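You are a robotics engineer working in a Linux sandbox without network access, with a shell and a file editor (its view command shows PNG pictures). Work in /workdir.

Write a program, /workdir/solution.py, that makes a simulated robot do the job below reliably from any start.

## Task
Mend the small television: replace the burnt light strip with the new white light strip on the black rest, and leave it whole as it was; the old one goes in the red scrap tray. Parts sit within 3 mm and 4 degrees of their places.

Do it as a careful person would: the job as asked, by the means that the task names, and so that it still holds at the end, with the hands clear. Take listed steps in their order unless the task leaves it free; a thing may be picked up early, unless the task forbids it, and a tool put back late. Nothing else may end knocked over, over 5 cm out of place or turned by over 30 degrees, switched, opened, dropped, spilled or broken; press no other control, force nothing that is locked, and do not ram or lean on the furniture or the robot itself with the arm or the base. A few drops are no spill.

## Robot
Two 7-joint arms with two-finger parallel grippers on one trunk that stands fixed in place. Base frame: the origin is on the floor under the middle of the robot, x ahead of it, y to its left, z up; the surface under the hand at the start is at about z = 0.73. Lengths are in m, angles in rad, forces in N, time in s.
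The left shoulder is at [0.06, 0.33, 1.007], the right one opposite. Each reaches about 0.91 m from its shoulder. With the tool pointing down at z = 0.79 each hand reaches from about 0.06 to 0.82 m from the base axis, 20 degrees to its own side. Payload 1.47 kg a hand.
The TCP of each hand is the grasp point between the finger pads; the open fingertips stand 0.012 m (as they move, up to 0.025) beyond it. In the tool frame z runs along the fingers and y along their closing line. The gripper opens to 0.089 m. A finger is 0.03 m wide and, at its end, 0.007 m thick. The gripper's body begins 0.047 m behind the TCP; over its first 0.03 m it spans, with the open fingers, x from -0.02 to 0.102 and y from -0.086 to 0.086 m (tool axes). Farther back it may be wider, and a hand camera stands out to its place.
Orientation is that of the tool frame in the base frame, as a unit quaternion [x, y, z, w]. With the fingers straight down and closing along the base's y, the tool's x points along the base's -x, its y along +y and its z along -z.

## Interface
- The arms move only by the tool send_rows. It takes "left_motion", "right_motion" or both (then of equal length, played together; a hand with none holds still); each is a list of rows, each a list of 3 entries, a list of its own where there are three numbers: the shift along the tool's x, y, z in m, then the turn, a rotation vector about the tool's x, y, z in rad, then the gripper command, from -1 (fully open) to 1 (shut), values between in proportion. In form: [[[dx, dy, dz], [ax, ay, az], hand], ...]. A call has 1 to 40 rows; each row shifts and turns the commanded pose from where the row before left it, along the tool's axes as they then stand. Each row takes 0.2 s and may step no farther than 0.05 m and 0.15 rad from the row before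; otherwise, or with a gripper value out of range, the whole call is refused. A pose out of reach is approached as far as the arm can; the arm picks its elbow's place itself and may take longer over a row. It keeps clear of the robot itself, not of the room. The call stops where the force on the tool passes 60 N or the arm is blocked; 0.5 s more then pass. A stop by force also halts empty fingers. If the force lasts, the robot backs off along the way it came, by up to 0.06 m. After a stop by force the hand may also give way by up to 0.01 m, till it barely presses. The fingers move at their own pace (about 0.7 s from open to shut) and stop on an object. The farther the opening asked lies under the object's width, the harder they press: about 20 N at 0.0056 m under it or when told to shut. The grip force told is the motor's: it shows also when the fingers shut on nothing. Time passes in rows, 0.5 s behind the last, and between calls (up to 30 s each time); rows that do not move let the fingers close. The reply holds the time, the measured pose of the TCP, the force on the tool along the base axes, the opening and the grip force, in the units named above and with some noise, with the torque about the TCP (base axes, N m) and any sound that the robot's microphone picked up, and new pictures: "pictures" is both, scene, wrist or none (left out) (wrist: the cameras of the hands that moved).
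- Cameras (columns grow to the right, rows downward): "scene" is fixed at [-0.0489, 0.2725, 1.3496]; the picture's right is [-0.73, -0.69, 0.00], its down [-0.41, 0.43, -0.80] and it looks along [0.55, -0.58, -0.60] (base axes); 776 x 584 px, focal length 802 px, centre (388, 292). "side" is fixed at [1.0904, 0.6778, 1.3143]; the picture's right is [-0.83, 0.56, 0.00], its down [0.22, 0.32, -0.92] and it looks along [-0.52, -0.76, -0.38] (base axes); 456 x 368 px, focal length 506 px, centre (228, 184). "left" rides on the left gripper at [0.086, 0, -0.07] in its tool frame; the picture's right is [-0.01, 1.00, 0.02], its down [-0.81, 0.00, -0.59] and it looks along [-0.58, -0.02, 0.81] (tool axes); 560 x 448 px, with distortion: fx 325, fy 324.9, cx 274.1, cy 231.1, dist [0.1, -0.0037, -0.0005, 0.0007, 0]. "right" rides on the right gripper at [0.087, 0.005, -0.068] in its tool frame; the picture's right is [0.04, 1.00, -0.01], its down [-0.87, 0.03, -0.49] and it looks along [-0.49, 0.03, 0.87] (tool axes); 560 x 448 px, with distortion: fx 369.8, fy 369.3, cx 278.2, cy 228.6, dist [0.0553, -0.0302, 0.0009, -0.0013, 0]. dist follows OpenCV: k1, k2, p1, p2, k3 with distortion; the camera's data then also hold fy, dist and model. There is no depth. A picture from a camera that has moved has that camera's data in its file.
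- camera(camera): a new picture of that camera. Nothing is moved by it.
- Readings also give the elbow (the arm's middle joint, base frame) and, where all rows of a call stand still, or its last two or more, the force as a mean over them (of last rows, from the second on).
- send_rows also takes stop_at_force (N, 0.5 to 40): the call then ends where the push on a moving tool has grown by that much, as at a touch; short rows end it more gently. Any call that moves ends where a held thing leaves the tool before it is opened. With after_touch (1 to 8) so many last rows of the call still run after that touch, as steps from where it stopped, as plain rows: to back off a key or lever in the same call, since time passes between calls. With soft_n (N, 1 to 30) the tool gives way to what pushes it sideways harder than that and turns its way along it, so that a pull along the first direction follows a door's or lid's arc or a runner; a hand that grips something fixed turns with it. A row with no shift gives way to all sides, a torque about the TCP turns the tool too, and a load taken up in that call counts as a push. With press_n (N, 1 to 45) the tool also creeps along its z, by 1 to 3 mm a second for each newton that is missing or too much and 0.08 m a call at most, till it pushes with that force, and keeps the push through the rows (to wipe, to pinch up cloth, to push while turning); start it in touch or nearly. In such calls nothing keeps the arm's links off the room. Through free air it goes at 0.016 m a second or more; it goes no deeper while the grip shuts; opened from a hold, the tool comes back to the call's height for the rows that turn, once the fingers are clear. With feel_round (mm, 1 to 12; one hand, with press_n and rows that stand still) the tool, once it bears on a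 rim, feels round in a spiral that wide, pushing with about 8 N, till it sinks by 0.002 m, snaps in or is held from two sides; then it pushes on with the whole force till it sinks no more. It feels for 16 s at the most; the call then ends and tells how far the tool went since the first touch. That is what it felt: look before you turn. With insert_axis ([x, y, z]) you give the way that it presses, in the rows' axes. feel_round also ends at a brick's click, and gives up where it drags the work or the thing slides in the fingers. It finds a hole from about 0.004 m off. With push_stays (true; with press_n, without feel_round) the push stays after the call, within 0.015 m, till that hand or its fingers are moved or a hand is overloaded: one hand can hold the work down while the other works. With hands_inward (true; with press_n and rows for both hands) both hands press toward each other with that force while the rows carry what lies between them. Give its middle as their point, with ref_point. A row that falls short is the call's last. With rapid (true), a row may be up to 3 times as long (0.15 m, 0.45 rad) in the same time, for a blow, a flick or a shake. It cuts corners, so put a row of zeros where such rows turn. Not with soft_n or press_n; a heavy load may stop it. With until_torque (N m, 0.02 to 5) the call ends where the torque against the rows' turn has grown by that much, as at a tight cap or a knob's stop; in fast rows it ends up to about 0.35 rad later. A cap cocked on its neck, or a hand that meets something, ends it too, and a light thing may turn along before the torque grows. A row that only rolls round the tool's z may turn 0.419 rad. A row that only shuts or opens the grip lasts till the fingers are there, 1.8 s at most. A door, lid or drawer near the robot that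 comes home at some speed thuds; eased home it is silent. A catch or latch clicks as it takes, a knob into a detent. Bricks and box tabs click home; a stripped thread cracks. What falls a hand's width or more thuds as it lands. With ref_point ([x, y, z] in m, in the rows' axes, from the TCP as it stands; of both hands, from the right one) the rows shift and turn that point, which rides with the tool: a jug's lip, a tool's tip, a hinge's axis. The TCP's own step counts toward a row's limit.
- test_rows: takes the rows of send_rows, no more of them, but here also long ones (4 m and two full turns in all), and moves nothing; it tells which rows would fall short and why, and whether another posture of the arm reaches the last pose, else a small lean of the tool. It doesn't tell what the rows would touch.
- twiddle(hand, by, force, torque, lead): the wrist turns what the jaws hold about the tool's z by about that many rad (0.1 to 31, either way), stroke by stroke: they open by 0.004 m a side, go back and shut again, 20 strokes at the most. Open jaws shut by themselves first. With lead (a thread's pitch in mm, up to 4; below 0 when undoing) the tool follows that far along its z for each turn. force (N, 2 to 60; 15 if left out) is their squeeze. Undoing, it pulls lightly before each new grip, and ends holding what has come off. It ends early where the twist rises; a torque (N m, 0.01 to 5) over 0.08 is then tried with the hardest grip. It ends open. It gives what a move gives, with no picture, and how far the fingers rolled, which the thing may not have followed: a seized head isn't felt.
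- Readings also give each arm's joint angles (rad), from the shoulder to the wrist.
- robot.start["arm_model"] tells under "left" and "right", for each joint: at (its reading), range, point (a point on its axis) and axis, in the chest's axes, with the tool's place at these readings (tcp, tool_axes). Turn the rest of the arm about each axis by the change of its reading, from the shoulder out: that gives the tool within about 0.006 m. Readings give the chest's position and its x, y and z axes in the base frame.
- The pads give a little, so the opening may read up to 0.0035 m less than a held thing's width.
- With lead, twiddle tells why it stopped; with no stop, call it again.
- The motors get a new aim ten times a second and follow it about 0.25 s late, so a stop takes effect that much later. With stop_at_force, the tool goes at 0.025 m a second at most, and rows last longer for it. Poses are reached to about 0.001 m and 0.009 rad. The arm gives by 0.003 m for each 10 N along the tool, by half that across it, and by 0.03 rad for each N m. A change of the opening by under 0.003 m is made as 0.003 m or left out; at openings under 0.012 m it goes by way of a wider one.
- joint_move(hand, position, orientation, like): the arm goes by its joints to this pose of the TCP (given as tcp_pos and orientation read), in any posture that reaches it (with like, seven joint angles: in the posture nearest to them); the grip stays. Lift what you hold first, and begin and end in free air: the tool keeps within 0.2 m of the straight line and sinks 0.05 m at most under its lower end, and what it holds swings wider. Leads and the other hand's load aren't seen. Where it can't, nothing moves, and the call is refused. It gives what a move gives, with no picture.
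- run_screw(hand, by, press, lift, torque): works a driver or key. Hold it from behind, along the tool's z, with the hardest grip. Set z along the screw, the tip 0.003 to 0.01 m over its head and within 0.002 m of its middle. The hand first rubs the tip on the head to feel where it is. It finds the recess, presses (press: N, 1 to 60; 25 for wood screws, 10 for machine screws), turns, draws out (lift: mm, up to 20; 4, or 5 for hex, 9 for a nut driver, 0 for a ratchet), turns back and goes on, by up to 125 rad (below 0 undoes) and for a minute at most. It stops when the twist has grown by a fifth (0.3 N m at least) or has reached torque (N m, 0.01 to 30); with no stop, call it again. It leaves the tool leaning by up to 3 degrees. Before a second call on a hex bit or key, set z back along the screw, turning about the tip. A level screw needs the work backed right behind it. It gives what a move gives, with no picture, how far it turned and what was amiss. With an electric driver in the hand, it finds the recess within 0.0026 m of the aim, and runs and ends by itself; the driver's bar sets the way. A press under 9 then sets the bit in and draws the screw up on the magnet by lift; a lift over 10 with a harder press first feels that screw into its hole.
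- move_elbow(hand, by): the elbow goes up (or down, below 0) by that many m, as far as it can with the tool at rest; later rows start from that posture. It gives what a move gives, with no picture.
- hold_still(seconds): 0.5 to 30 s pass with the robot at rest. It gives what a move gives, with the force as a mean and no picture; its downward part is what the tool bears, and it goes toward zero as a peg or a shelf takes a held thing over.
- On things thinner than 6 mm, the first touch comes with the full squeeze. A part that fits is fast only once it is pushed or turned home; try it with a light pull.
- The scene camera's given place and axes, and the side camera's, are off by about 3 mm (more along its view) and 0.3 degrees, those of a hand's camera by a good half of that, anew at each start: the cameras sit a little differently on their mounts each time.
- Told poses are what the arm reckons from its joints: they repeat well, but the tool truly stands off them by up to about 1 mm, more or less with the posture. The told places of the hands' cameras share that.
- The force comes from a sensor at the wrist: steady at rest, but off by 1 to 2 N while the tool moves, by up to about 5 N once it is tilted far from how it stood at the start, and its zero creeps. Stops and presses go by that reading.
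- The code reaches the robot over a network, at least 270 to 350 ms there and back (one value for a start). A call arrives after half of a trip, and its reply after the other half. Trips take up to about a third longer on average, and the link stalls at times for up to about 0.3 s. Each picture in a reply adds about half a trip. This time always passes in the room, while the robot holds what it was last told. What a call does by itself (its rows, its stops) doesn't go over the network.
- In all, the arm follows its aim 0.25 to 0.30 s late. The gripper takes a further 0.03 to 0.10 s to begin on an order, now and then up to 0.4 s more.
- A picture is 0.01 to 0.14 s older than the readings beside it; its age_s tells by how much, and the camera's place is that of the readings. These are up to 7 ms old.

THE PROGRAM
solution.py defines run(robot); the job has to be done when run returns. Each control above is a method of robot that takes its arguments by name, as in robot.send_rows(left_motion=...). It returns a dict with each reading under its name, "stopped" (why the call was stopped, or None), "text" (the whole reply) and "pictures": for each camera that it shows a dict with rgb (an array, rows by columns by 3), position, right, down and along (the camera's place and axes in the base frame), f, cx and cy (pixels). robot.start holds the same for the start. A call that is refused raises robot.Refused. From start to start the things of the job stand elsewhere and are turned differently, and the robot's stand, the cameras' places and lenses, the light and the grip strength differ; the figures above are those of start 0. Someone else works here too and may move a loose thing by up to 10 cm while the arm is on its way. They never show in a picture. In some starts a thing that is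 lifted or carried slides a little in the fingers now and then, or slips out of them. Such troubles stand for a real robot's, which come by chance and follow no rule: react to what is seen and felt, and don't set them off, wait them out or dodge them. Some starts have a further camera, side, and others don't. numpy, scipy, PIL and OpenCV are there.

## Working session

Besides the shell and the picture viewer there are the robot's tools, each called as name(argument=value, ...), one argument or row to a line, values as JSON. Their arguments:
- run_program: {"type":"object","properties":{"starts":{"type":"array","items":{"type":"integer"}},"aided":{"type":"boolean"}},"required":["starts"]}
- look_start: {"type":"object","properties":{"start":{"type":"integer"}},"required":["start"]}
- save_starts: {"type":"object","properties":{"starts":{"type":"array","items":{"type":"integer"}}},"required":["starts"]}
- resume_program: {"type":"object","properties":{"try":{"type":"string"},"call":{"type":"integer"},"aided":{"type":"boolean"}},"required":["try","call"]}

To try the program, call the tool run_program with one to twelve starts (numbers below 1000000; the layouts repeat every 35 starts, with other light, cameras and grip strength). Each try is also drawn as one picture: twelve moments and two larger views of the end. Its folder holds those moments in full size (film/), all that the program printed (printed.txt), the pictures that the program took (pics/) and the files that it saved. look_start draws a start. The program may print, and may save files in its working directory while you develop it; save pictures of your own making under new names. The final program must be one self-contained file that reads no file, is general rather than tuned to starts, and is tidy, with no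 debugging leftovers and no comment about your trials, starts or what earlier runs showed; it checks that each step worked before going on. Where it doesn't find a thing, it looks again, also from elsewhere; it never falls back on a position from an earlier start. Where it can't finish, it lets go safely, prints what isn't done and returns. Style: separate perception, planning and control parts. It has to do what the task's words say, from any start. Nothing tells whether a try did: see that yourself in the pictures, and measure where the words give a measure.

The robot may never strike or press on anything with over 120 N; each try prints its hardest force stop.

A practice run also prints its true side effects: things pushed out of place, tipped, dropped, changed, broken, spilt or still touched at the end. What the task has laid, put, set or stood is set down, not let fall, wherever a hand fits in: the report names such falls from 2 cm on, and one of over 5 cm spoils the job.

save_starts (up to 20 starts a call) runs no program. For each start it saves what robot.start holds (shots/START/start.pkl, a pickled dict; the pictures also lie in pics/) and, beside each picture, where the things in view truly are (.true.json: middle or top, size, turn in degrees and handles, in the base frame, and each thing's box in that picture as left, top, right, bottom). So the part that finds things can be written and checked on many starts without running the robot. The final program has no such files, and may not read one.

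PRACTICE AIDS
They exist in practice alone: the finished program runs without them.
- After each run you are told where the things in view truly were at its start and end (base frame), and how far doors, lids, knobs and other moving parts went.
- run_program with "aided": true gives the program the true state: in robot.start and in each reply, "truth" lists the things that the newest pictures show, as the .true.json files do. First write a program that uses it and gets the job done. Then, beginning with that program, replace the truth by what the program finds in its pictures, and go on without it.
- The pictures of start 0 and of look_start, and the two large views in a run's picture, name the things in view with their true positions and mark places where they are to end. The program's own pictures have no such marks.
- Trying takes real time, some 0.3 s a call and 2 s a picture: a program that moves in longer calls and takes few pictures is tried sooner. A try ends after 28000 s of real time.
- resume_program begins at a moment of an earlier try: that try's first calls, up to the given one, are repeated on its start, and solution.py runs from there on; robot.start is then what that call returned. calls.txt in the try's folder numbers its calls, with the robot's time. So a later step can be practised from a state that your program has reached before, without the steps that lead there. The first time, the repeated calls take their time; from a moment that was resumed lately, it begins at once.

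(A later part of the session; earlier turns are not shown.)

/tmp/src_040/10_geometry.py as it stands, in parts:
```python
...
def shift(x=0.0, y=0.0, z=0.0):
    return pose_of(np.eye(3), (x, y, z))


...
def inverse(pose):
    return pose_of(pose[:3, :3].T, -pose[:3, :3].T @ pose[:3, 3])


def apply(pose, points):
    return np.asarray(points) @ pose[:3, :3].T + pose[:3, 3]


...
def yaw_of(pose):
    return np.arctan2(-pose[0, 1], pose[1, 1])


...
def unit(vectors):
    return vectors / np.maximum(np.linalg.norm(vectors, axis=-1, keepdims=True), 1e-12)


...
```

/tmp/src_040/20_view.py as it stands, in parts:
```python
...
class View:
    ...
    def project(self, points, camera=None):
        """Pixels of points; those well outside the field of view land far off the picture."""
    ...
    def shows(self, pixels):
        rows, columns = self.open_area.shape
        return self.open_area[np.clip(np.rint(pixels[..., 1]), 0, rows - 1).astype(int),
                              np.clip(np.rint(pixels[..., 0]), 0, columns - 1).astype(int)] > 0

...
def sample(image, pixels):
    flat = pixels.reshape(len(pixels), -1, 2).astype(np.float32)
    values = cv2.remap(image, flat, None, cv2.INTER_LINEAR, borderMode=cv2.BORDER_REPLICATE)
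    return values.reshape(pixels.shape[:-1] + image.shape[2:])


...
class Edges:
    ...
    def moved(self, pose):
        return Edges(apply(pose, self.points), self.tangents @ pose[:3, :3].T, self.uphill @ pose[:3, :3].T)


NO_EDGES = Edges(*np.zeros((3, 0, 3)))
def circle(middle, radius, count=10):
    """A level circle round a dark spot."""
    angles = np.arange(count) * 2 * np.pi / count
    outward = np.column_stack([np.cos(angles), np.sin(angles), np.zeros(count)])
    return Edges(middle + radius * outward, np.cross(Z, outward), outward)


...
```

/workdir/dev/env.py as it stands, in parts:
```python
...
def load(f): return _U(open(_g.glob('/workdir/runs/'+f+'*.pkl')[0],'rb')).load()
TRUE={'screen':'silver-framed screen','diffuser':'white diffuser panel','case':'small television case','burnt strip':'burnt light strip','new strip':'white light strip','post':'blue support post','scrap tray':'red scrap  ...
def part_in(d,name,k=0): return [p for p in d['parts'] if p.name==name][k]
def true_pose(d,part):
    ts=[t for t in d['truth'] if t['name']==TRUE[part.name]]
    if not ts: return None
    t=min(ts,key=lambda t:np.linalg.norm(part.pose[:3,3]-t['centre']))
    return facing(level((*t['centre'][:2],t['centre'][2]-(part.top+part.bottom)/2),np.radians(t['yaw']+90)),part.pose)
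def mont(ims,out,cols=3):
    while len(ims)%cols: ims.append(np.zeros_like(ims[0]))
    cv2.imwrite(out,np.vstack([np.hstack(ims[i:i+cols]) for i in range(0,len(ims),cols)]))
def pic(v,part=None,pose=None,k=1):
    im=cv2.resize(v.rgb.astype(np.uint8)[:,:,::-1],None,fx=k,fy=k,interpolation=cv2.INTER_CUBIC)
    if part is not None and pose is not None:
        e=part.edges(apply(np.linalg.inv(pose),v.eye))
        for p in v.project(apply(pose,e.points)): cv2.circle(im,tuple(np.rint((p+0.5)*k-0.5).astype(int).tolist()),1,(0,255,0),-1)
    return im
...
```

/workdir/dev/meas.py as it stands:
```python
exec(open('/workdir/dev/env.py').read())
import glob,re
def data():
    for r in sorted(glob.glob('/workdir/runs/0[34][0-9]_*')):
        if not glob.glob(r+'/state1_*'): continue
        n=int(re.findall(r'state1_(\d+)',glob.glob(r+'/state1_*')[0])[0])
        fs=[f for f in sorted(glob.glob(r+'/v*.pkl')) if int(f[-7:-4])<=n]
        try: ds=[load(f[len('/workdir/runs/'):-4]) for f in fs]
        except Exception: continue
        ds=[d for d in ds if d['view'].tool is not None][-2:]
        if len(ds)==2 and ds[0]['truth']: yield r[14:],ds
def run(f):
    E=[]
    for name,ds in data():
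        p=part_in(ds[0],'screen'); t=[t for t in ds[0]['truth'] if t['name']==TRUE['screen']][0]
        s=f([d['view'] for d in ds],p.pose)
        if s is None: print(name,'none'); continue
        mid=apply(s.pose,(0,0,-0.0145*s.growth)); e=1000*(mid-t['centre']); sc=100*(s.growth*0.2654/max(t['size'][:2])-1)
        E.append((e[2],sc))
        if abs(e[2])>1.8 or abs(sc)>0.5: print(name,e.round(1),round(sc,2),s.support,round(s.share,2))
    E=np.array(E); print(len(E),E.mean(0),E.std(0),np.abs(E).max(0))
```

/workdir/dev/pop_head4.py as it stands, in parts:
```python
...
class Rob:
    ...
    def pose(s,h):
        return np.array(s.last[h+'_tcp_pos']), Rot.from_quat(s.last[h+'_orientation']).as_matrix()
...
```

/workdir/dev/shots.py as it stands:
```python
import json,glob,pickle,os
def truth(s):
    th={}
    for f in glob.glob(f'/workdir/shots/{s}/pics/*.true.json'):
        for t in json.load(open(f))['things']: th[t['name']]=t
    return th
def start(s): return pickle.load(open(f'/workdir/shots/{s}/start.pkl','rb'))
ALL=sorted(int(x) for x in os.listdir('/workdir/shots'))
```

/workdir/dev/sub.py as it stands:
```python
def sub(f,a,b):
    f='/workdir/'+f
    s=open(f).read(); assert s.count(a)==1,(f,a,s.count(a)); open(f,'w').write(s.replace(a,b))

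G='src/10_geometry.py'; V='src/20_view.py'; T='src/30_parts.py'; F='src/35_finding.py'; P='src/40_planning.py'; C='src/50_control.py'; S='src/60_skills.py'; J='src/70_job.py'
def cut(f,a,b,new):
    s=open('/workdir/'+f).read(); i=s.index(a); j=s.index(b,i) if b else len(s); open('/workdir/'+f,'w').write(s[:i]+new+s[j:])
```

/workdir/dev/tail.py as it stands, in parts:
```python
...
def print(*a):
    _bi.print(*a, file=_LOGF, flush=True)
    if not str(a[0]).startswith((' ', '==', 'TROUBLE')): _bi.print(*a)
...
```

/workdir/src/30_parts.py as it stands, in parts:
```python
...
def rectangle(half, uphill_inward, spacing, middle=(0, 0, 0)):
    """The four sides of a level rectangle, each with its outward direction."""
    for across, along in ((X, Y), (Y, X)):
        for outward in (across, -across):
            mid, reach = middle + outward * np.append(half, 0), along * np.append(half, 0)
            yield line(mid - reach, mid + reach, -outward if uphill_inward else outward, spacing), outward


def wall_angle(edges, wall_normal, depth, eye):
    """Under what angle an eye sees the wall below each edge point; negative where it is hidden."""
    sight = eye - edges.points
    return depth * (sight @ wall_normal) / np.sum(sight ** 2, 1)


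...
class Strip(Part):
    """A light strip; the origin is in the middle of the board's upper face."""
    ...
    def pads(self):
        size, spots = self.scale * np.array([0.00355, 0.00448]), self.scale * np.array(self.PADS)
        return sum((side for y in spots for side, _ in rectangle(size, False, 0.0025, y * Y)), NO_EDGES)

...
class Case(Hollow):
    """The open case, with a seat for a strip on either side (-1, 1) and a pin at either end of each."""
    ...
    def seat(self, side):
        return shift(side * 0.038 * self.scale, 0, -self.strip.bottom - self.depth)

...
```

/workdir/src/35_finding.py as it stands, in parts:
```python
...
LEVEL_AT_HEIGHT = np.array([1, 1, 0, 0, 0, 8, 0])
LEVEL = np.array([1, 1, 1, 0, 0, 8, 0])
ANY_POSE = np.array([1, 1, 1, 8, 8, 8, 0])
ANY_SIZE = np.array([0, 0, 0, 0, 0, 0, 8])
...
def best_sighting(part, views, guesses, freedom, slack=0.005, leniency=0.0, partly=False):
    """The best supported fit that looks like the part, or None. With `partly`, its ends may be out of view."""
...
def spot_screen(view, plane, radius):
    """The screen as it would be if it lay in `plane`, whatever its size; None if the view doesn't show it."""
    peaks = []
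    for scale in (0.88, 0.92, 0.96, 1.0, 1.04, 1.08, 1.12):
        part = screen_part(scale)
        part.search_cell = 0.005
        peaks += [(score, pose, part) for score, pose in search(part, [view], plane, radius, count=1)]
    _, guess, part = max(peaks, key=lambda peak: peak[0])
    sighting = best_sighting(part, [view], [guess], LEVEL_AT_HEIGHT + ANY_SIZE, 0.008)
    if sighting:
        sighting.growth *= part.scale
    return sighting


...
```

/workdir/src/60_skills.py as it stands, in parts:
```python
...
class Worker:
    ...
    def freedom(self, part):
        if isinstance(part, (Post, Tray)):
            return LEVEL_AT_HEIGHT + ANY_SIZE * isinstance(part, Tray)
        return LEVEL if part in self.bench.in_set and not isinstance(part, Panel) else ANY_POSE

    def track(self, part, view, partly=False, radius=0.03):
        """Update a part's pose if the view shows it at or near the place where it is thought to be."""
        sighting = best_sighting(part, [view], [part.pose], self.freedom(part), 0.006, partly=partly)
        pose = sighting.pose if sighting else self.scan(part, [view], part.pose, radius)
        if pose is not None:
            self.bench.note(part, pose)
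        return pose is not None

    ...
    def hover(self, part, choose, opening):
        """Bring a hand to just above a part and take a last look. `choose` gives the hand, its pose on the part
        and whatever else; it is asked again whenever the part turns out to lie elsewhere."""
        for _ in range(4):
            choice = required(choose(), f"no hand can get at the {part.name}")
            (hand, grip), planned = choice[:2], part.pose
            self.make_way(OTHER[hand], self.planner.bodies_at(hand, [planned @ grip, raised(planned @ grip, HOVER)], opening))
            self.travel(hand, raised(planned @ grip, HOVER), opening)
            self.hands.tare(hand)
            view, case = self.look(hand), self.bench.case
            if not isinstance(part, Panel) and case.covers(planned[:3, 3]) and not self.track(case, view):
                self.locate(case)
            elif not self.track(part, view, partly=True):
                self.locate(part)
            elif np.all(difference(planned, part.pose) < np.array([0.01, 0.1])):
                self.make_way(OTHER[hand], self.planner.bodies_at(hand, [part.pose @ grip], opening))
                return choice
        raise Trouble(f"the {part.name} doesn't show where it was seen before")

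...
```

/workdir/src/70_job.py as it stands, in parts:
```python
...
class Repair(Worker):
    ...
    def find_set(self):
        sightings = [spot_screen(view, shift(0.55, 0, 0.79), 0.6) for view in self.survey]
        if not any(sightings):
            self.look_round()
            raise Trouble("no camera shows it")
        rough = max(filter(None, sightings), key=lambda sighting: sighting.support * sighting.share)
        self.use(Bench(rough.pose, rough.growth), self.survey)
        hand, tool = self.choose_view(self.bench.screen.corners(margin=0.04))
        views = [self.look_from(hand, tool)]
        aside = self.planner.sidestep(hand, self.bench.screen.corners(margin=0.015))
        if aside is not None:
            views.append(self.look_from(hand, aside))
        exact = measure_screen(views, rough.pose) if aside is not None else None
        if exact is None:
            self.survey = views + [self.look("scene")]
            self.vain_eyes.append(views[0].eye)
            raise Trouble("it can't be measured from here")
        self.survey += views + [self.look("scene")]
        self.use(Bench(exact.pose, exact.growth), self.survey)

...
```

View /tmp/m.png

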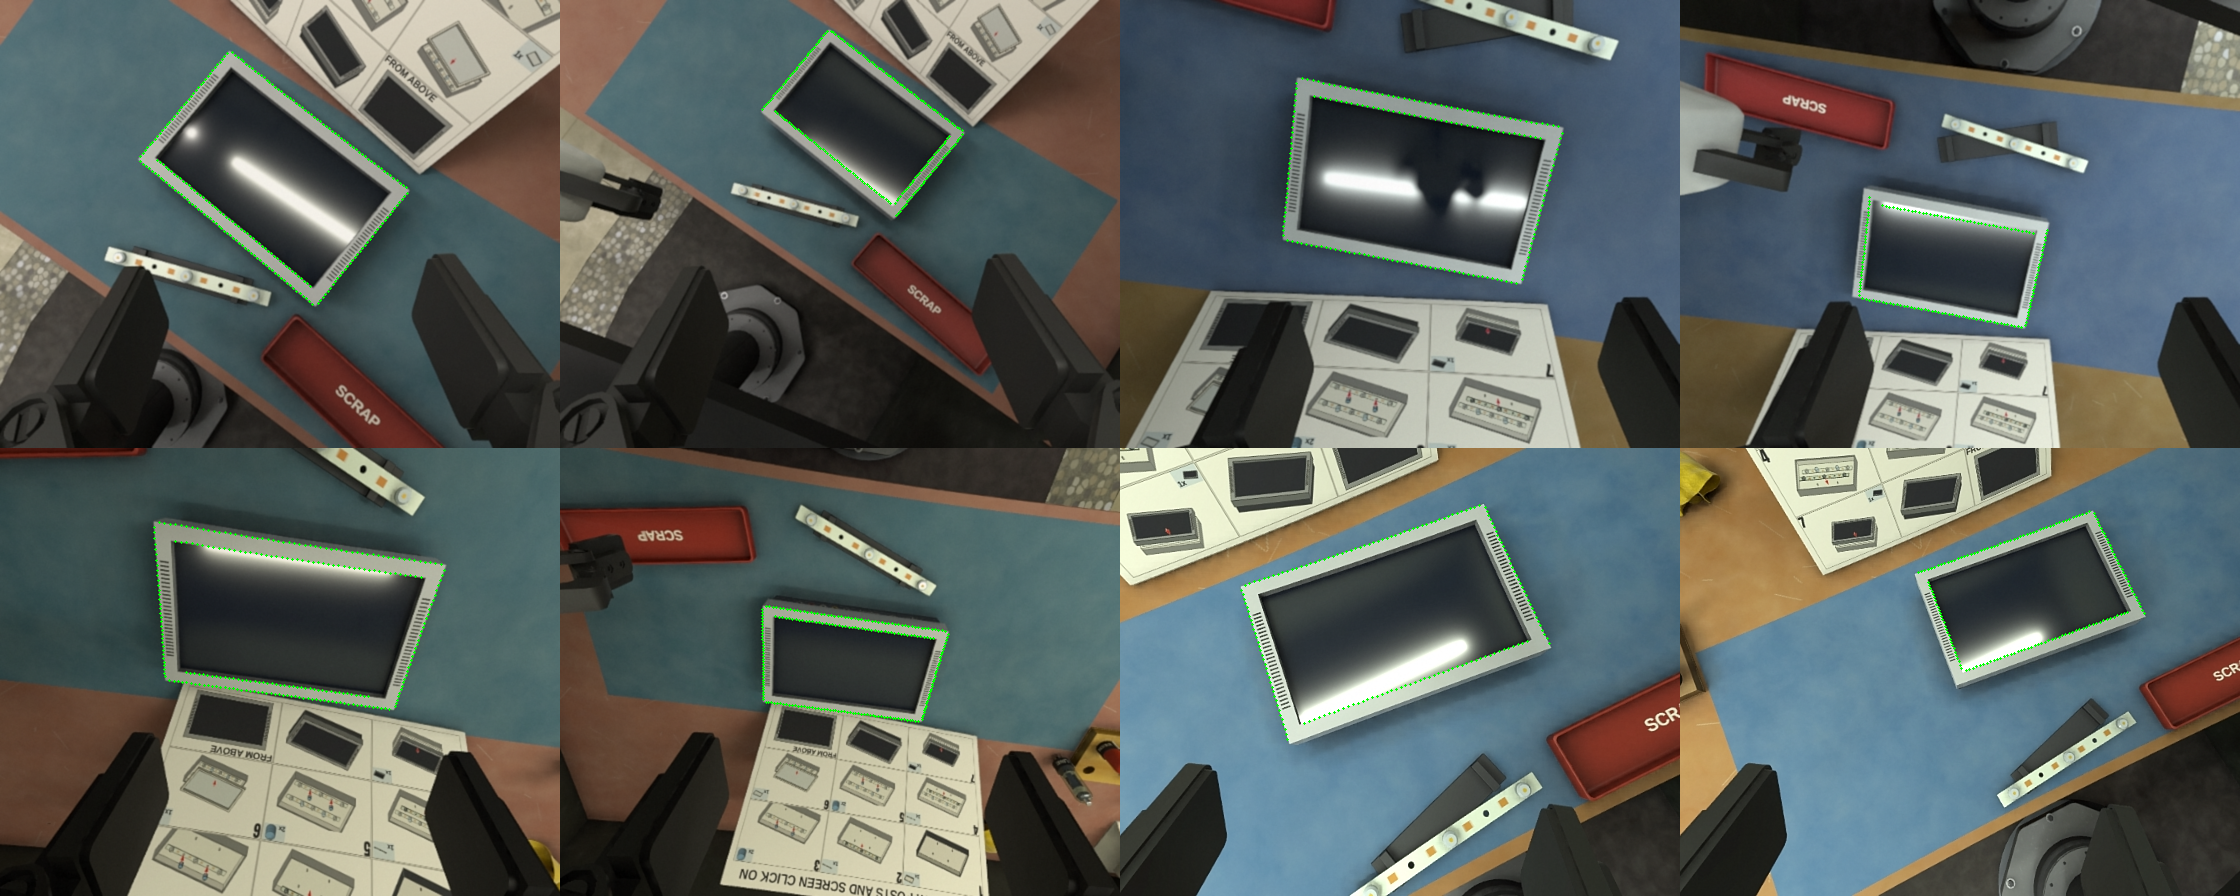

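```bash
cd /workdir && cat > /tmp/e.py <<'EOF'
exec(open('/workdir/dev/sub.py').read())
sub(F,"[guess], LEVEL_AT_HEIGHT + ANY_SIZE, 0.008)","[guess], LEVEL_AT_HEIGHT + ANY_SIZE, 0.008, leniency=0.15)")
sub(J,'''        if exact is None:
''','''        if exact is None or exact.share < 0.92 - 0.05 * len(self.vain_eyes):    # a lamp's glare can spoil an edge
''')
sub(S,'''    def track(self, part, view, partly=False, radius=0.03):''','''    def track(self, part, view, partly=False, radius=0.03, leniency=0.05):''')
sub(S,"self.freedom(part), 0.006, partly=partly)","self.freedom(part), 0.006, leniency, partly)")
sub(S,'''        for _ in range(4):
            choice = required''','''        for leniency in (0.05, 0.1, 0.2, 0.3):
            choice = required''')
sub(S,"elif not self.track(part, view, partly=True):","elif not self.track(part, view, partly=True, leniency=leniency):")
EOF
python /tmp/e.py; cat dev/casebench.py; cat dev/rel.py
```

```text
exec(open('/workdir/dev/env.py').read())
import re
items=[]
for r in sorted(_g.glob('/workdir/runs/03[79]_*'))+sorted(_g.glob('/workdir/runs/04*')):
    step=0
    for l in open(r+'/log.txt'):
        if l.startswith('== step'): step=int(l.split()[2])
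        m=re.match(r'  (\d+) look',l)
        if m: n=int(m[1])
        if step in (9,10) and 'saw post' in l:
            d=load(r.split('/')[-1]+'/v%03d'%n); items.append((r.split('/')[-1],step,n,d))
def edges_variant(sp_long,sp_end,dots):
    def edges(self,eye=None):
        e=self.strip.pads()
        if dots: e=sum((circle(y*self.scale*Y+self.strip.top*Z,0.00195*self.scale) for y in Strip.LENSES),e)
        found=sum((e.moved(self.seat(s)) for s in self.filled_seats),NO_EDGES)
        for k,sp in enumerate((sp_long,sp_end)):
            for side,outward in list(rectangle(self.half-self.rim,True,sp))[2*k:2*k+2]:
                if eye is not None and wall_angle(side,-outward,1.0,eye)[0]>0: side=side.moved(shift(z=-0.002*self.scale))
                found+=side
        return found
    return edges
def bench(tag,verbose=False):
    out=[]
    for r,step,n,d in items:
        v=d['view']; c=part_in(d,'case'); T=true_pose(d,c)
        if T is None: continue
        post=min((p for p in d['parts'] if p.name=='post'),key=lambda p:np.linalg.norm(p.pose[:2,3]-v.tool[:2,3]))
        s=best_sighting(c,[v],[c.pose],LEVEL,0.006,0.5); ps=best_sighting(post,[v],[raised(post.pose,s.pose[2,3]-c.pose[2,3]) if s else post.pose],LEVEL_AT_HEIGHT,0.006,0.5,True)
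        if not s or not ps: print('miss',r,n,bool(s)); continue
        side=1; end=1 if step==9 else -1
        Tp=pose_of(s.pose[:3,:3],T[:3,3]); pin=shift(y=end*0.045*c.scale)
        e=((s.pose@pin)[:3,3]-ps.pose[:3,3])-((Tp@pin)[:3,3]-true_pose(d,post)[:3,3]); e=v.tool[:3,:3].T@(e*(1,1,0))
        a=v.tool[:3,:3].T@((s.pose-Tp)[:3,3]*(1,1,0))
        out.append((*(1000*e[:2]),1000*a[1],s.share))
        if verbose and (abs(e[0])>0.0012 or s.share<0.8): print('   ',r,step,n,np.round(out[-1],2))
    out=np.array(out); print(tag,len(out),'mean',out.mean(0).round(2),'sd',out.std(0).round(2),'max',np.abs(out).max(0).round(2),'min share',out[:,3].min().round(2))
if __name__=='__main__':
    Case.least_step=0.02; bench('old')
    Case.least_step=0.13; bench('step',True)
    for a in ((0.005,0.012,0),(0.008,0.008,1),(0.005,0.015,1)):
        Case.edges=edges_variant(*a); bench(a,True)
import re,glob,sys,numpy as np
np.set_printoptions(suppress=True,precision=1,linewidth=170)
for r in sorted(g for a in sys.argv[1:] for g in glob.glob(f'/workdir/runs/{a}_*')):
    step=0; out=''
    for l in open(r+'/log.txt'):
        if l.startswith('== step'): step=int(l.split()[2]); base=None; first=True
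        m=re.search(r'saw (\w+) .* (\d\.\d\d) moved .* ERR \[(.*)\] (\S+)',l)
        if m and step in (11,12):
            e=np.array(m[3].split()+[m[4]],float)
            if m[1]==('case' if step==11 else 'diffuser') and base is None: base=e; sb=m[2]
            else: last=e; sl=m[2]
        if step in (11,12) and 'short' in l and first and base is not None:
            first=False; out+='%-24s %s %s %5s | '%(base-last,sb,sl,l.split()[-1])
    print('%-14s'%r.split('/')[-1],out)
```

```bash
cd /workdir && cat > dev/watch.py <<'EOF'
exec(open('/workdir/dev/env.py').read())
import re
items=[]
for r in sorted(_g.glob('/workdir/runs/03[79]_*'))+sorted(_g.glob('/workdir/runs/04*')):
    step=0; base=None
    for l in open(r+'/log.txt'):
        if l.startswith('== step'): step=int(l.split()[2]); base=None; done=False
        m=re.match(r'  (\d+) look',l)
        if m: n=int(m[1])
        if step==11 and 'saw case' in l and base is None: base=n
        if step==11 and 'short' in l and base and not done:
            done=True; k=r.split('/')[-1]; items.append((k,load(k+'/v%03d'%base),load(k+'/v%03d'%n)))
def bench(tag,verbose=False,ims=None):
    out=[]
    for k,d,d2 in items:
        c=part_in(d,'case'); T=true_pose(d,c); p=part_in(d2,'diffuser'); T2=true_pose(d2,p)
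        s=best_sighting(c,[d['view']],[c.pose],LEVEL,0.006,0.05); s2=best_sighting(p,[d2['view']],[p.pose],ANY_POSE,0.006,0.05)
        if not s or not s2: print('miss',k,bool(s)); continue
        e=1000*T[:3,:3].T@((s.pose-T)[:3,3]-(s2.pose-T2)[:3,3]); y=np.degrees(yaw_of(s.pose)-yaw_of(T)-yaw_of(s2.pose)+yaw_of(T2))
        out.append((*e,y,s.share,s.support))
        if verbose and (np.abs(e[:2]).max()>1.2 or s.share<0.85):
            print('   ',k,np.round(out[-1],2),round(s2.share,2))
            if ims is not None: ims.append(pic(d['view'],c,s.pose))
    out=np.array(out); print(tag,len(out),'mean',out.mean(0).round(2),'sd',out.std(0).round(2),'max',np.abs(out).max(0).round(2),'min share',out[:,4].min().round(2))
EOF
cat > /tmp/a.py <<'EOF'
exec(open('/workdir/dev/watch.py').read())
ims=[]
bench('now',True,ims)
mont(ims,'/tmp/m.png',3)
def variant(dots,outside):
    def edges(self,eye=None):
        e=self.strip.pads()
        if dots and eye is not None: e=sum((circle(y*self.scale*Y+self.strip.top*Z,0.00195*self.scale) for y in Strip.LENSES),e)
        found=sum((e.moved(self.seat(s)) for s in self.filled_seats),NO_EDGES)
        for side,outward in rectangle(self.half-self.rim,True,0.008):
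            if eye is not None:
                inside=wall_angle(side,-outward,1.0,eye)[0]>0
                sight=unit(eye-side.points.mean(0))@outward
                if sight>outside: continue
                if outward[1] or inside: side=side.moved(shift(z=-0.002*self.scale))
            found+=side
        return found
    return edges
for a in ((1,2),(0,0.0),(1,0.0),(0,0.3),(1,0.3)):
    Case.edges=variant(*a); bench(a,True)
EOF
python /tmp/a.py
```

```text
miss 037_start15 True
miss 037_start15 True
miss 037_start15 True
miss 037_start15 True
miss 037_start15 True
    039_start11 [ -0.08   2.12  -1.19  -0.15   0.86 194.  ] 1.0
    039_start12 [  0.02  -2.04   0.61   0.74   0.86 197.  ] 1.0
    039_start19 [ -0.24   1.44  -1.45  -0.38   0.91 198.  ] 1.0
    039_start23 [  2.25   0.46  -1.53  -0.84   0.97 218.  ] 0.77
    039_start24 [ -0.26  -0.81   0.7    0.19   0.83 174.  ] 0.98
    039_start26 [ -0.37  -1.63  -0.69   0.31   0.95 185.  ] 1.0
    040_start15 [ -1.39  -1.82   3.19   0.01   0.82 168.  ] 1.0
    040_start25 [ -0.92   1.41  -1.     0.09   0.85 191.  ] 0.98
    040_start27 [ -0.57  -1.88   0.63   0.19   0.84 197.  ] 1.0
    040_start27 [ -0.04  -1.3    0.85   0.1    0.84 198.  ] 1.0
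    040_start34 [ -0.15  -2.12  -0.4    0.28   0.86 192.  ] 0.94
now 31 mean [ -0.21  -0.04  -0.41   0.03   0.93 189.  ] sd [ 0.6   1.08  1.02  0.39  0.06 21.75] max [  2.25   2.12   3.19   1.08   1.   218.  ] min share 0.82
miss 037_start15 True
miss 037_start15 True
miss 037_start15 True
miss 037_start15 True
miss 037_start15 True
    039_start11 [ -0.09   2.12  -1.16  -0.13   0.86 250.  ] 1.0
    039_start12 [  0.23   0.99  -0.68   0.74   0.8  236.  ] 1.0
    039_start19 [ -0.27   1.27  -1.35  -0.41   0.9  247.  ] 1.0
    039_start23 [  2.36   0.46  -1.57  -0.82   0.98 278.  ] 0.77
    039_start24 [  0.3   -0.86   0.44   0.2    0.81 225.  ] 0.98
    039_start25 [ -0.54   0.66  -1.88   0.1    0.84 233.  ] 1.0
    039_start26 [ -0.49  -1.83  -1.03   0.24   0.94 239.  ] 1.0
    040_start15 [ -0.36  -0.46   1.04   0.15   0.61 162.  ] 1.0
    040_start25 [ -0.89   1.1   -0.82   0.07   0.79 226.  ] 0.98
    040_start27 [ -0.39   0.09  -0.63   0.15   0.81 251.  ] 1.0
    040_start27 [ -0.03  -0.77   0.72   0.1    0.84 253.  ] 1.0
    040_start32 [ -0.14   0.85   0.59  -0.13   0.84 232.  ] 1.0
    040_start34 [  0.08   0.23  -1.38   0.27   0.71 221.  ] 0.94
(1, 2) 31 mean [ -0.11   0.23  -0.61   0.02   0.91 237.87] sd [ 0.58  0.78  0.74  0.39  0.09 30.25] max [  2.36   2.12   1.88   1.12   1.   278.  ] min share 0.61
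miss 037_start15 True
miss 037_start15 True
miss 037_start15 True
miss 037_start15 True
miss 037_start15 True
    039_start11 [ -0.09   2.29  -1.34  -0.15   0.84 176.  ] 1.0
    039_start23 [  2.21   0.47  -1.52  -0.79   1.   188.  ] 0.77
    040_start25 [ -0.79   0.47  -0.6    0.05   0.82 172.  ] 0.98
    040_start30 [  0.1   -1.36  -0.76  -0.     0.94 157.  ] 1.0
    040_start32 [  3.13  -0.95  -1.85  -0.08   1.   162.  ] 1.0
(0, 0.0) 31 mean [  0.06   0.13  -0.8    0.02   0.95 166.74] sd [ 0.8   0.8   0.61  0.37  0.06 24.45] max [  3.13   2.29   1.85   1.07   1.   213.  ] min share 0.82
miss 037_start15 True
miss 037_start15 True
miss 037_start15 True
miss 037_start15 True
miss 037_start15 True
    039_start11 [ -0.08   2.03  -1.12  -0.14   0.85 232.  ] 1.0
    039_start12 [  0.16   0.22  -0.22   0.73   0.8  220.  ] 1.0
    039_start23 [  2.36   0.47  -1.57  -0.78   1.   248.  ] 0.77
    039_start25 [ -0.46   0.02  -1.61   0.09   0.82 213.  ] 1.0
    039_start26 [ -0.62  -1.54  -0.96   0.18   0.94 192.  ] 1.0
    040_start15 [  0.92   1.27  -1.74   0.1    0.77 162.  ] 1.0
    040_start25 [ -0.8    0.46  -0.55   0.05   0.76 208.  ] 0.98
    040_start32 [  5.13  -1.9   -3.38  -0.13   0.84 190.  ] 1.0
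    040_start34 [  0.05  -0.13  -1.12   0.25   0.82 217.  ] 0.94
(1, 0.0) 31 mean [  0.14   0.15  -0.87   0.01   0.93 217.81] sd [ 1.1   0.86  0.73  0.38  0.07 30.96] max [  5.13   2.03   3.38   1.11   1.   273.  ] min share 0.76
miss 037_start15 True
miss 037_start15 True
miss 037_start15 True
miss 037_start15 True
miss 037_start15 True
    039_start11 [ -0.09   2.29  -1.34  -0.15   0.84 176.  ] 1.0
    039_start23 [  2.21   0.47  -1.52  -0.79   1.   188.  ] 0.77
    040_start15 [ -1.39  -1.82   3.19   0.01   0.82 168.  ] 1.0
    040_start25 [ -0.79   0.47  -0.6    0.05   0.82 172.  ] 0.98
    040_start30 [ -1.36   0.55   0.82  -0.01   0.96 188.  ] 1.0
    040_start32 [  1.29   0.46  -0.23  -0.09   0.95 177.  ] 1.0
(0, 0.3) 31 mean [ -0.11   0.16  -0.56   0.02   0.94 177.29] sd [ 0.68  0.77  0.92  0.38  0.06 19.34] max [  2.21   2.29   3.19   1.08   1.   213.  ] min share 0.82
miss 037_start15 True
miss 037_start15 True
miss 037_start15 True
miss 037_start15 True
miss 037_start15 True
    039_start11 [ -0.08   2.03  -1.12  -0.14   0.85 232.  ] 1.0
    039_start12 [  0.16   0.22  -0.22   0.73   0.8  220.  ] 1.0
    039_start23 [  2.36   0.47  -1.57  -0.78   1.   248.  ] 0.77
    039_start25 [ -0.46   0.02  -1.61   0.09   0.82 213.  ] 1.0
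    039_start26 [ -0.41  -1.25  -0.65   0.26   0.94 223.  ] 1.0
    040_start15 [ -0.36  -0.46   1.04   0.15   0.61 162.  ] 1.0
    040_start25 [ -0.8    0.46  -0.55   0.05   0.76 208.  ] 0.98
    040_start32 [  1.5    0.21  -0.41  -0.11   0.84 203.  ] 1.0
    040_start34 [  0.05  -0.13  -1.12   0.25   0.82 217.  ] 0.94
(1, 0.3) 31 mean [ -0.05   0.22  -0.65   0.02   0.92 227.42] sd [ 0.67  0.7   0.66  0.38  0.09 28.11] max [  2.36   2.03   1.83   1.12   1.   273.  ] min share 0.61
```

```bash
cd /workdir && cat > /tmp/b.py <<'EOF'
exec(open('/workdir/dev/watch.py').read())
ims=[]
for k,d,d2 in items:
    if k in ('039_start11','040_start15','040_start25','040_start34') and len(ims)<4:
        c=part_in(d,'case'); v=d['view']
        s=best_sighting(c,[v],[c.pose],LEVEL,0.006,0.05)
        im=pic(v,c,s.pose,3); m=(v.project(s.pose[:3,3])*3).astype(int)
        im=cv2.copyMakeBorder(im,450,450,450,450,0)[m[1]:m[1]+900,m[0]:m[0]+900]; ims.append(im)
mont(ims,'/tmp/m.png',2)
EOF
python /tmp/b.py; python dev/rel.py 039 040
```

```text
039_start11    [ 0.1  0.5 -0.4 -0.1]    0.88 1.00   0.4 | [ 0.3 -1.1  1.   0.2]    1.00 0.95   0.9 | 
039_start12    [ 0.2 -0.5 -0.1  0.8]    0.89 1.00   0.8 | [-0.8  0.1  0.8  0.1]    1.00 0.99   1.4 | 
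039_start15    
039_start18    [-0.2 -0.1 -0.3  0.9]    0.95 1.00   1.1 | [ 0.  -0.2  0.4 -0.9]    1.00 1.00   1.3 | 
039_start19    [-0.5 -0.1 -0.8 -0.3]    0.90 1.00   0.7 | [-0.8 -0.3 -0.1 -0.2]    0.98 0.87   1.6 | 
039_start20    [-0.6 -0.1 -0.6 -0.1]    0.95 1.00   0.2 | [-0.4  0.   1.7  0. ]    0.72 0.94   0.5 | 
039_start21    [-0.5 -1.  -0.6 -0.2]    0.93 1.00   0.4 | [ 0.  -0.1  0.3  0.2]    1.00 0.92   1.2 | 
039_start22    [ 0.  -0.1 -1.   0.2]    0.94 1.00   1.3 | [ 0.5 -0.7 -0.5  0. ]    1.00 1.00   2.3 | 
039_start23    [ 2.2 -0.3 -1.5 -0.8]    0.97 0.77   1.0 | [0.  0.  0.9 0. ]        0.82 0.91   1.5 | 
039_start24    [-0.1 -0.9  0.8  0.3]    0.88 0.98  -0.1 | [0.1 0.2 0.7 0. ]        1.00 0.93   1.6 | 
039_start25    [-0.2 -0.9 -1.4  0. ]    0.88 1.00   0.9 | [ 0.2 -1.2  0.4 -0.2]    1.00 0.96   1.0 | 
039_start26    [-0.1 -0.6 -0.2  0.3]    0.92 1.00  -0.5 | [ 0.4  0.6  0.2 -0.2]    1.00 1.00   1.2 | 
040_start15    [-0.2 -2.3  3.2  0.1]    0.82 1.00  -2.8 | [ 0.3 -1.7  0.7  0.2]    1.00 0.95   2.4 | 
040_start18    [ 0.2 -0.1  0.2  0.1]    0.95 1.00   0.8 | [ 0.1 -0.3  0.9  0.3]    1.00 1.00  -0.1 | 
040_start25    [-1.1  1.2 -1.   0.1]    0.85 0.98   1.5 | [ 0.3 -0.1  1.   0.1]    1.00 0.96   1.0 | 
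040_start27    [ 0.8 -1.8 -2.6 -0.4]    0.84 0.91   5.0 | [ 0.2 -1.3  0.9  0.1]    0.84 1.00  -0.0 | [ 0.1 -1.1  0.7  0.8]    1.00 1.00   1.2 | 
040_start28    [-0.2  1.1 -1.4  0.1]    0.95 1.00   0.9 | [ 0.9 -0.6  0.2 -0.1]    1.00 1.00   0.7 | 
040_start29    
040_start30    [-1.   0.3  0.5  0.1]    0.94 1.00  -0.2 | [0.1 0.3 0.  0.3]        0.97 0.98   0.8 | 
040_start31    
040_start32    [ 0.3  1.   0.8 -0.1]    0.95 1.00  -1.0 | [-0.7  1.4  0.7  0.1]    0.97 0.98   1.0 | 
040_start33    [ 0.2  0.1 -1.1  0.1]    1.00 1.00   2.0 | [ 0.7 -1.   0.5  0.1]    1.00 1.00   1.0 | 
040_start34    [ 0.4 -2.1 -0.4  0.3]    0.86 0.94   0.4 | [-0.1 -0.2  0.9  0.2]    1.00 0.84   1.1 | 
040_start4321  [-0.4  0.5 -1.  -0.3]    0.93 1.00   2.6 | [-0.2 -0.1 -0.4  0. ]    1.00 0.86   0.8 | 
```

View /tmp/m.png

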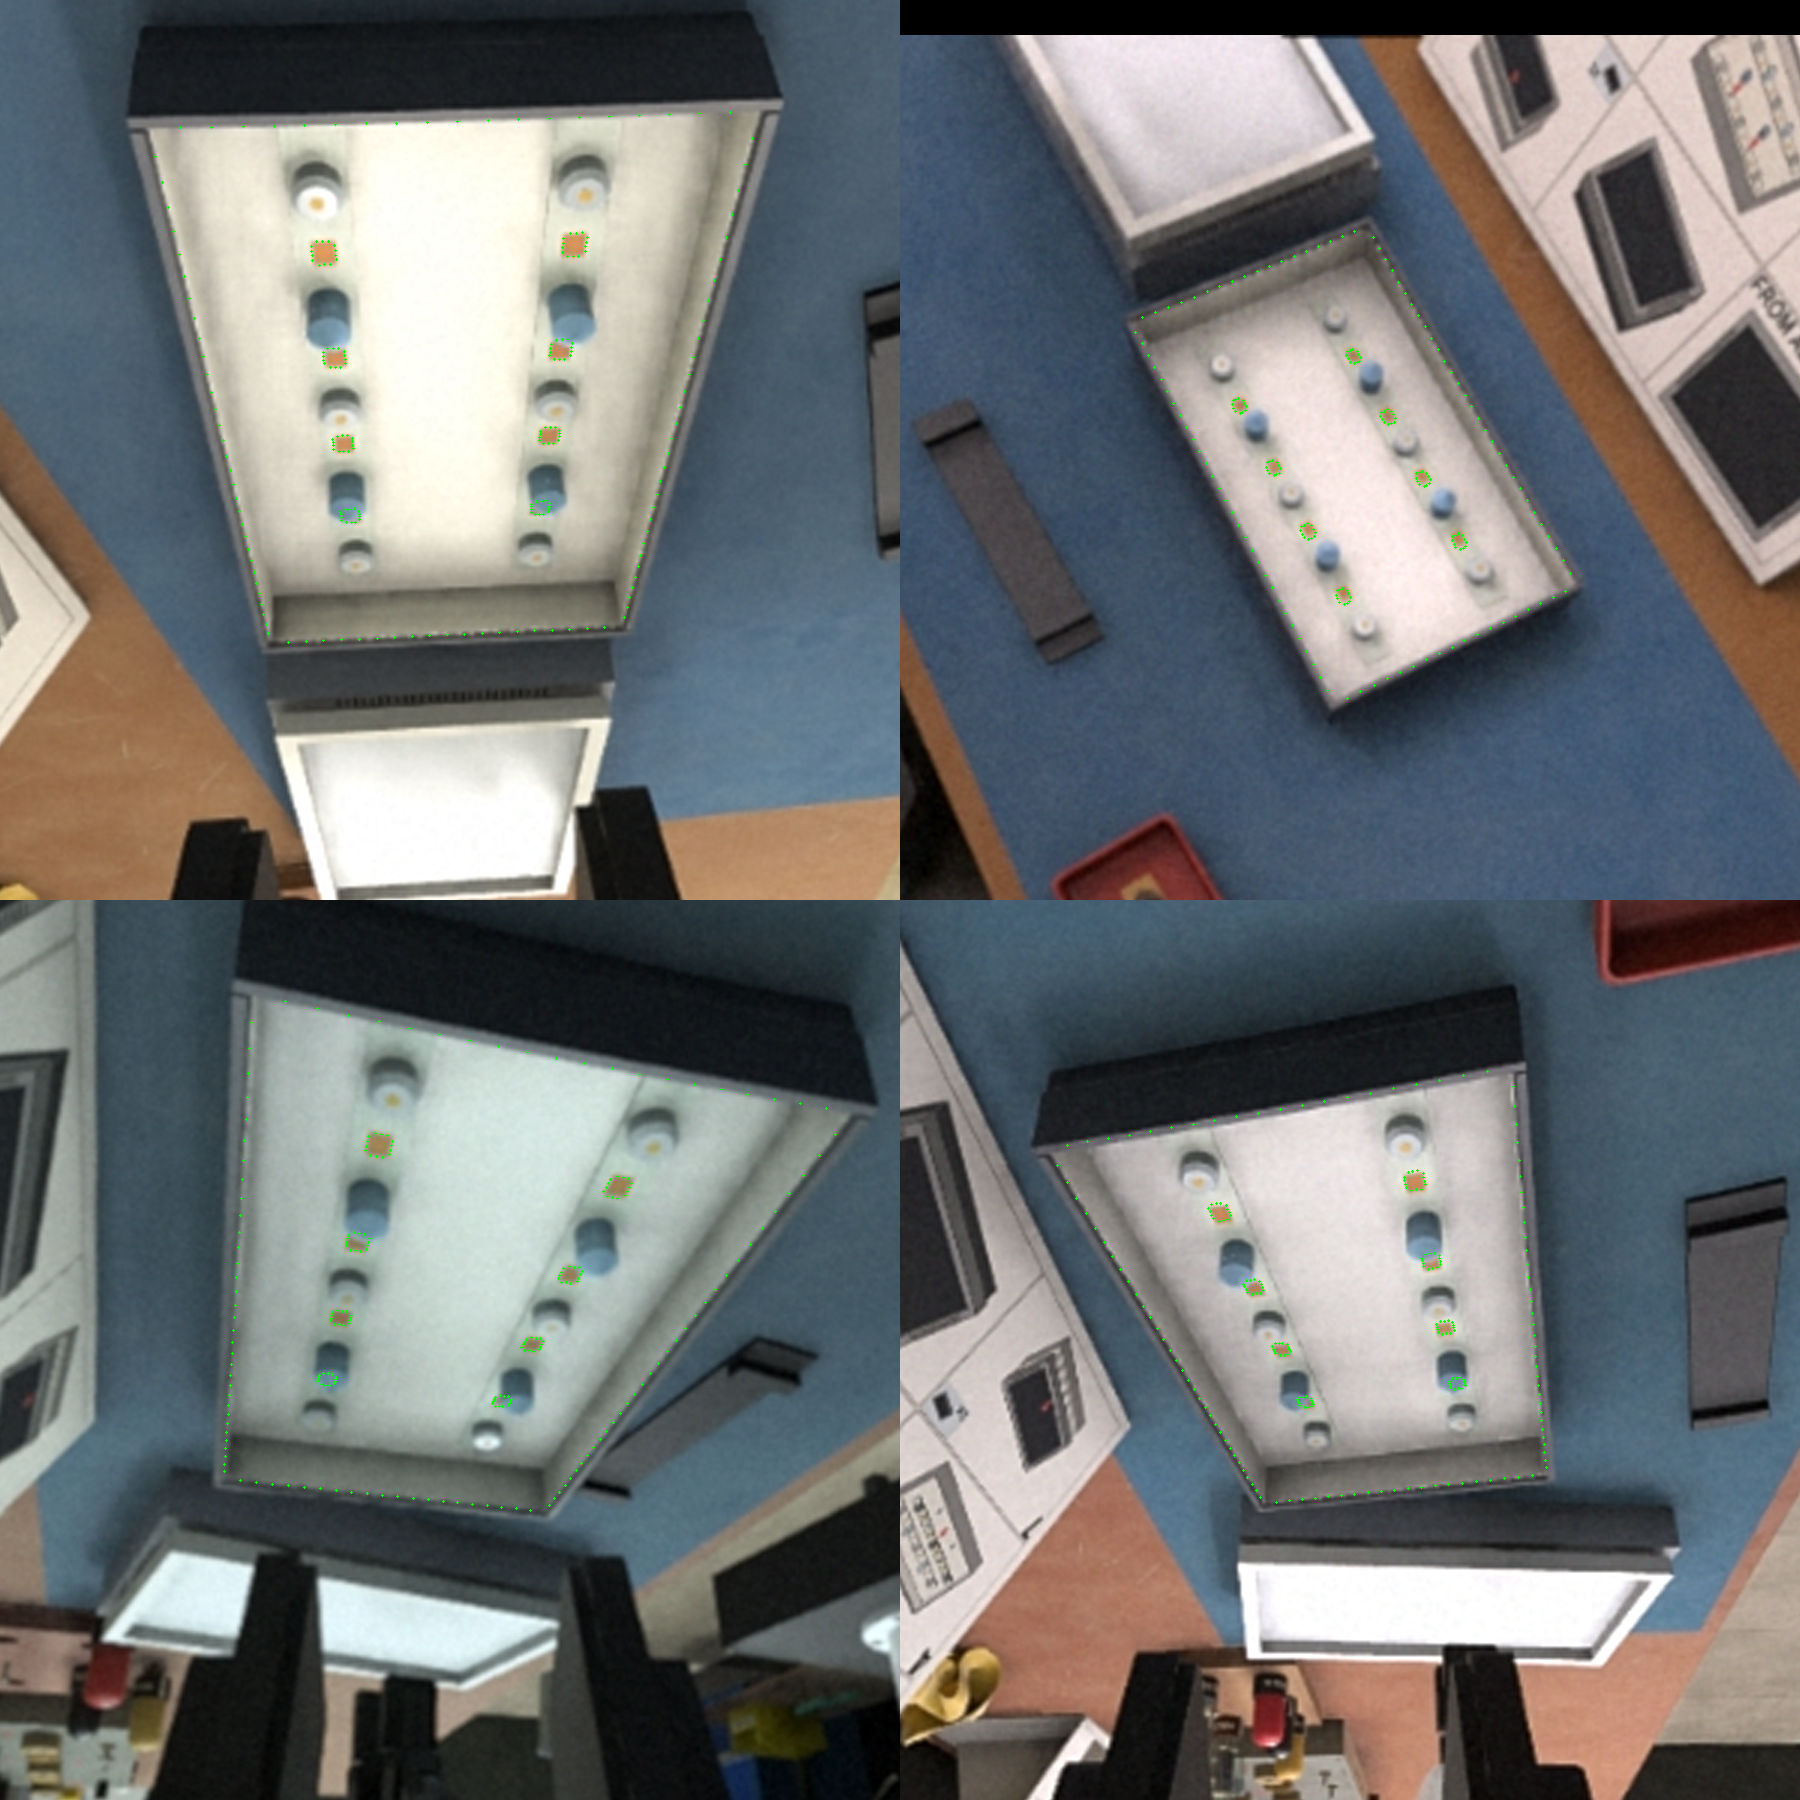

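```bash
cd /workdir && cat > /tmp/c.py <<'EOF'
exec(open('/workdir/dev/env.py').read())
import re
rows=[]
for r in sorted(_g.glob('/workdir/runs/03[79]_*'))+sorted(_g.glob('/workdir/runs/04*')):
    step=0;seen=set()
    for l in open(r+'/log.txt'):
        if l.startswith('== step'): step=int(l.split()[2])
        m=re.match(r'  (\d+) look',l)
        if m: n=int(m[1])
        if 'saw case' in l and n not in seen:
            seen.add(n); d=load(r.split('/')[-1]+'/v%03d'%n); v=d['view']; c=part_in(d,'case')
            t=[t for t in d['truth'] if t['name']==TRUE['case']]
            if not t: continue
            T=true_pose(d,c); t=t[0]; sc=max(t['size'][:2])/0.258; T[2,3]=t['centre'][2]+t['size'][2]/2
            if step==4: print(r[-12:],np.array(t['size'])/sc,sc,c.scale)
            for side,out in rectangle(sc*np.array([0.076,0.125]),True,0.008):
                offs=np.arange(-0.008,0.008,0.0001)
                P=apply(T,side.points[2:-2,None]+offs[None,:,None]*out); px=v.project(P); ok=v.shows(px).all(1)
                if ok.sum()<6: continue
                prof=np.median(sample(v.rgb,px[ok]).mean(-1),0)
                e=apply(inverse(T),v.eye)-side.points.mean(0)
                rows.append((abs(out[1]),e@out/e[2],prof,np.linalg.norm(e),r[-12:],n,out.sum()))
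pickle.dump(rows,open('/tmp/rows.pkl','wb'))
for ax in (0,1):
    print('long' if ax==0 else 'short')
    for lo in np.arange(-1.8,1.2,0.2):
        R=[r for r in rows if r[0]==ax and lo<=r[1]<lo+0.2]
        if len(R)>2:
            pos=[offs[np.argmin(np.gradient(cv2.GaussianBlur(r[2][None],(0,0),3)[0]))]*1000 for r in R]
            print('  tan %.2f n %3d edge %.2f  iqr %s'%(np.mean([r[1] for r in R]),len(R),np.median(pos),np.quantile(pos,[.25,.75]).round(1)))
EOF
python /tmp/c.py | tail -42
```

```text
/039_start20 [0.258  0.16   0.0382] 0.9689922480620154 0.9779785706697183
/039_start21 [0.258  0.1594 0.0378] 0.9534883720930232 0.9532736908724895
/039_start22 [0.258  0.1601 0.0379] 0.9496124031007751 0.9561568951467654
/039_start23 [0.258  0.16   0.0379] 1.0813953488372094 1.088676668637713
/039_start24 [0.258  0.1593 0.038 ] 0.9728682170542635 0.9693204163995263
/039_start25 [0.258  0.1603 0.0379] 1.054263565891473 1.063524411980828
/039_start26 [0.258  0.1601 0.0379] 0.9496124031007751 0.9527981812307842
/040_start15 [0.258  0.1606 0.0383] 0.9651162790697674 0.967993999954858
/040_start18 [0.258  0.1602 0.0383] 0.9922480620155039 0.9937519139488752
/040_start25 [0.258  0.1603 0.0379] 1.054263565891473 1.0553588572980286
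/040_start27 [0.258  0.1601 0.0377] 0.9806201550387597 0.9835800907853397
/040_start28 [0.258  0.1603 0.0382] 0.941860465116279 0.9441252500388709
/040_start30 [0.258  0.1601 0.0376] 1.0116279069767442 1.0110910512906555
/040_start31 [0.258  0.1598 0.0378] 0.9263565891472868 0.9119194754346158
/040_start32 [0.258  0.1599 0.0384] 0.9883720930232558 0.9811953196504933
/040_start33 [0.258  0.1605 0.0384] 1.0155038759689923 1.010665149702554
/040_start34 [0.258  0.1602 0.0384] 1.0426356589147288 1.042378879542573
40_start4321 [0.258  0.1601 0.0376] 1.0116279069767442 1.0100154989431867
long
  tan -1.06 n  11 edge -2.40  iqr [-3.3 -2.2]
  tan -0.87 n  90 edge -1.90  iqr [-2.4 -1.6]
  tan -0.65 n 136 edge -1.70  iqr [-2.2 -1.1]
  tan -0.53 n 232 edge -1.20  iqr [-1.6 -0.6]
  tan -0.31 n 240 edge -0.60  iqr [-1.1 -0.1]
  tan -0.10 n  38 edge -0.10  iqr [-0.8  0.5]
  tan 0.08 n  28 edge 0.70  iqr [-0.5  1.6]
  tan 0.26 n   6 edge 0.40  iqr [-0.5  1.6]
  tan 0.42 n   5 edge 1.60  iqr [1.4 1.6]
short
  tan -1.68 n  30 edge -2.90  iqr [-4.  -1.3]
  tan -1.53 n  10 edge -2.60  iqr [-2.9 -1.8]
  tan -1.28 n  26 edge -2.15  iqr [-3.2 -1.4]
  tan -1.09 n  22 edge -2.65  iqr [-3.4 -1.4]
  tan -0.67 n  23 edge -2.00  iqr [-2.2 -1.6]
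  tan -0.50 n 107 edge -1.20  iqr [-1.7 -0.7]
  tan -0.34 n  27 edge -0.70  iqr [-1.4  0.1]
  tan -0.10 n   9 edge -0.60  iqr [-0.8 -0.6]
  tan 0.09 n  32 edge 0.30  iqr [-0.3  1.2]
  tan 0.32 n  66 edge 1.75  iqr [-0.   3.3]
  tan 0.50 n   5 edge 3.70  iqr [0.9 4. ]
  tan 0.73 n   3 edge 3.40  iqr [1.9 3.7]
  tan 0.82 n   4 edge 2.25  iqr [0.9 3.3]
```

```bash
cd /workdir && cat > /tmp/d.py <<'EOF'
import pickle,cv2,numpy as np
rows=pickle.load(open('/tmp/rows.pkl','rb'))
cols=[]
for ax,sg in ((0,1),(0,-1),(1,1),(1,-1)):
    R=sorted([r for r in rows if r[0]==ax and r[6]==sg and r[1]>-0.12],key=lambda r:r[1])
    im=np.zeros((1100,480,3),np.uint8)
    for i,r in enumerate(R[:78]):
        p=np.clip(r[2]/r[2].max()*255,0,255); im[i*14:i*14+13,:320]=np.repeat(p,2)[None,:,None]
        cv2.putText(im,'%.2f %s %d'%(r[1],r[4][-10:].replace('start',''),r[5]),(322,i*14+11),0,0.4,(255,255,255))
    im[:,160]=(0,0,255); im[:,240]=(0,255,0); cols.append(im)
cv2.imwrite('/tmp/m.png',np.hstack(cols))
EOF
python /tmp/d.py
```

```text
(no output)
```

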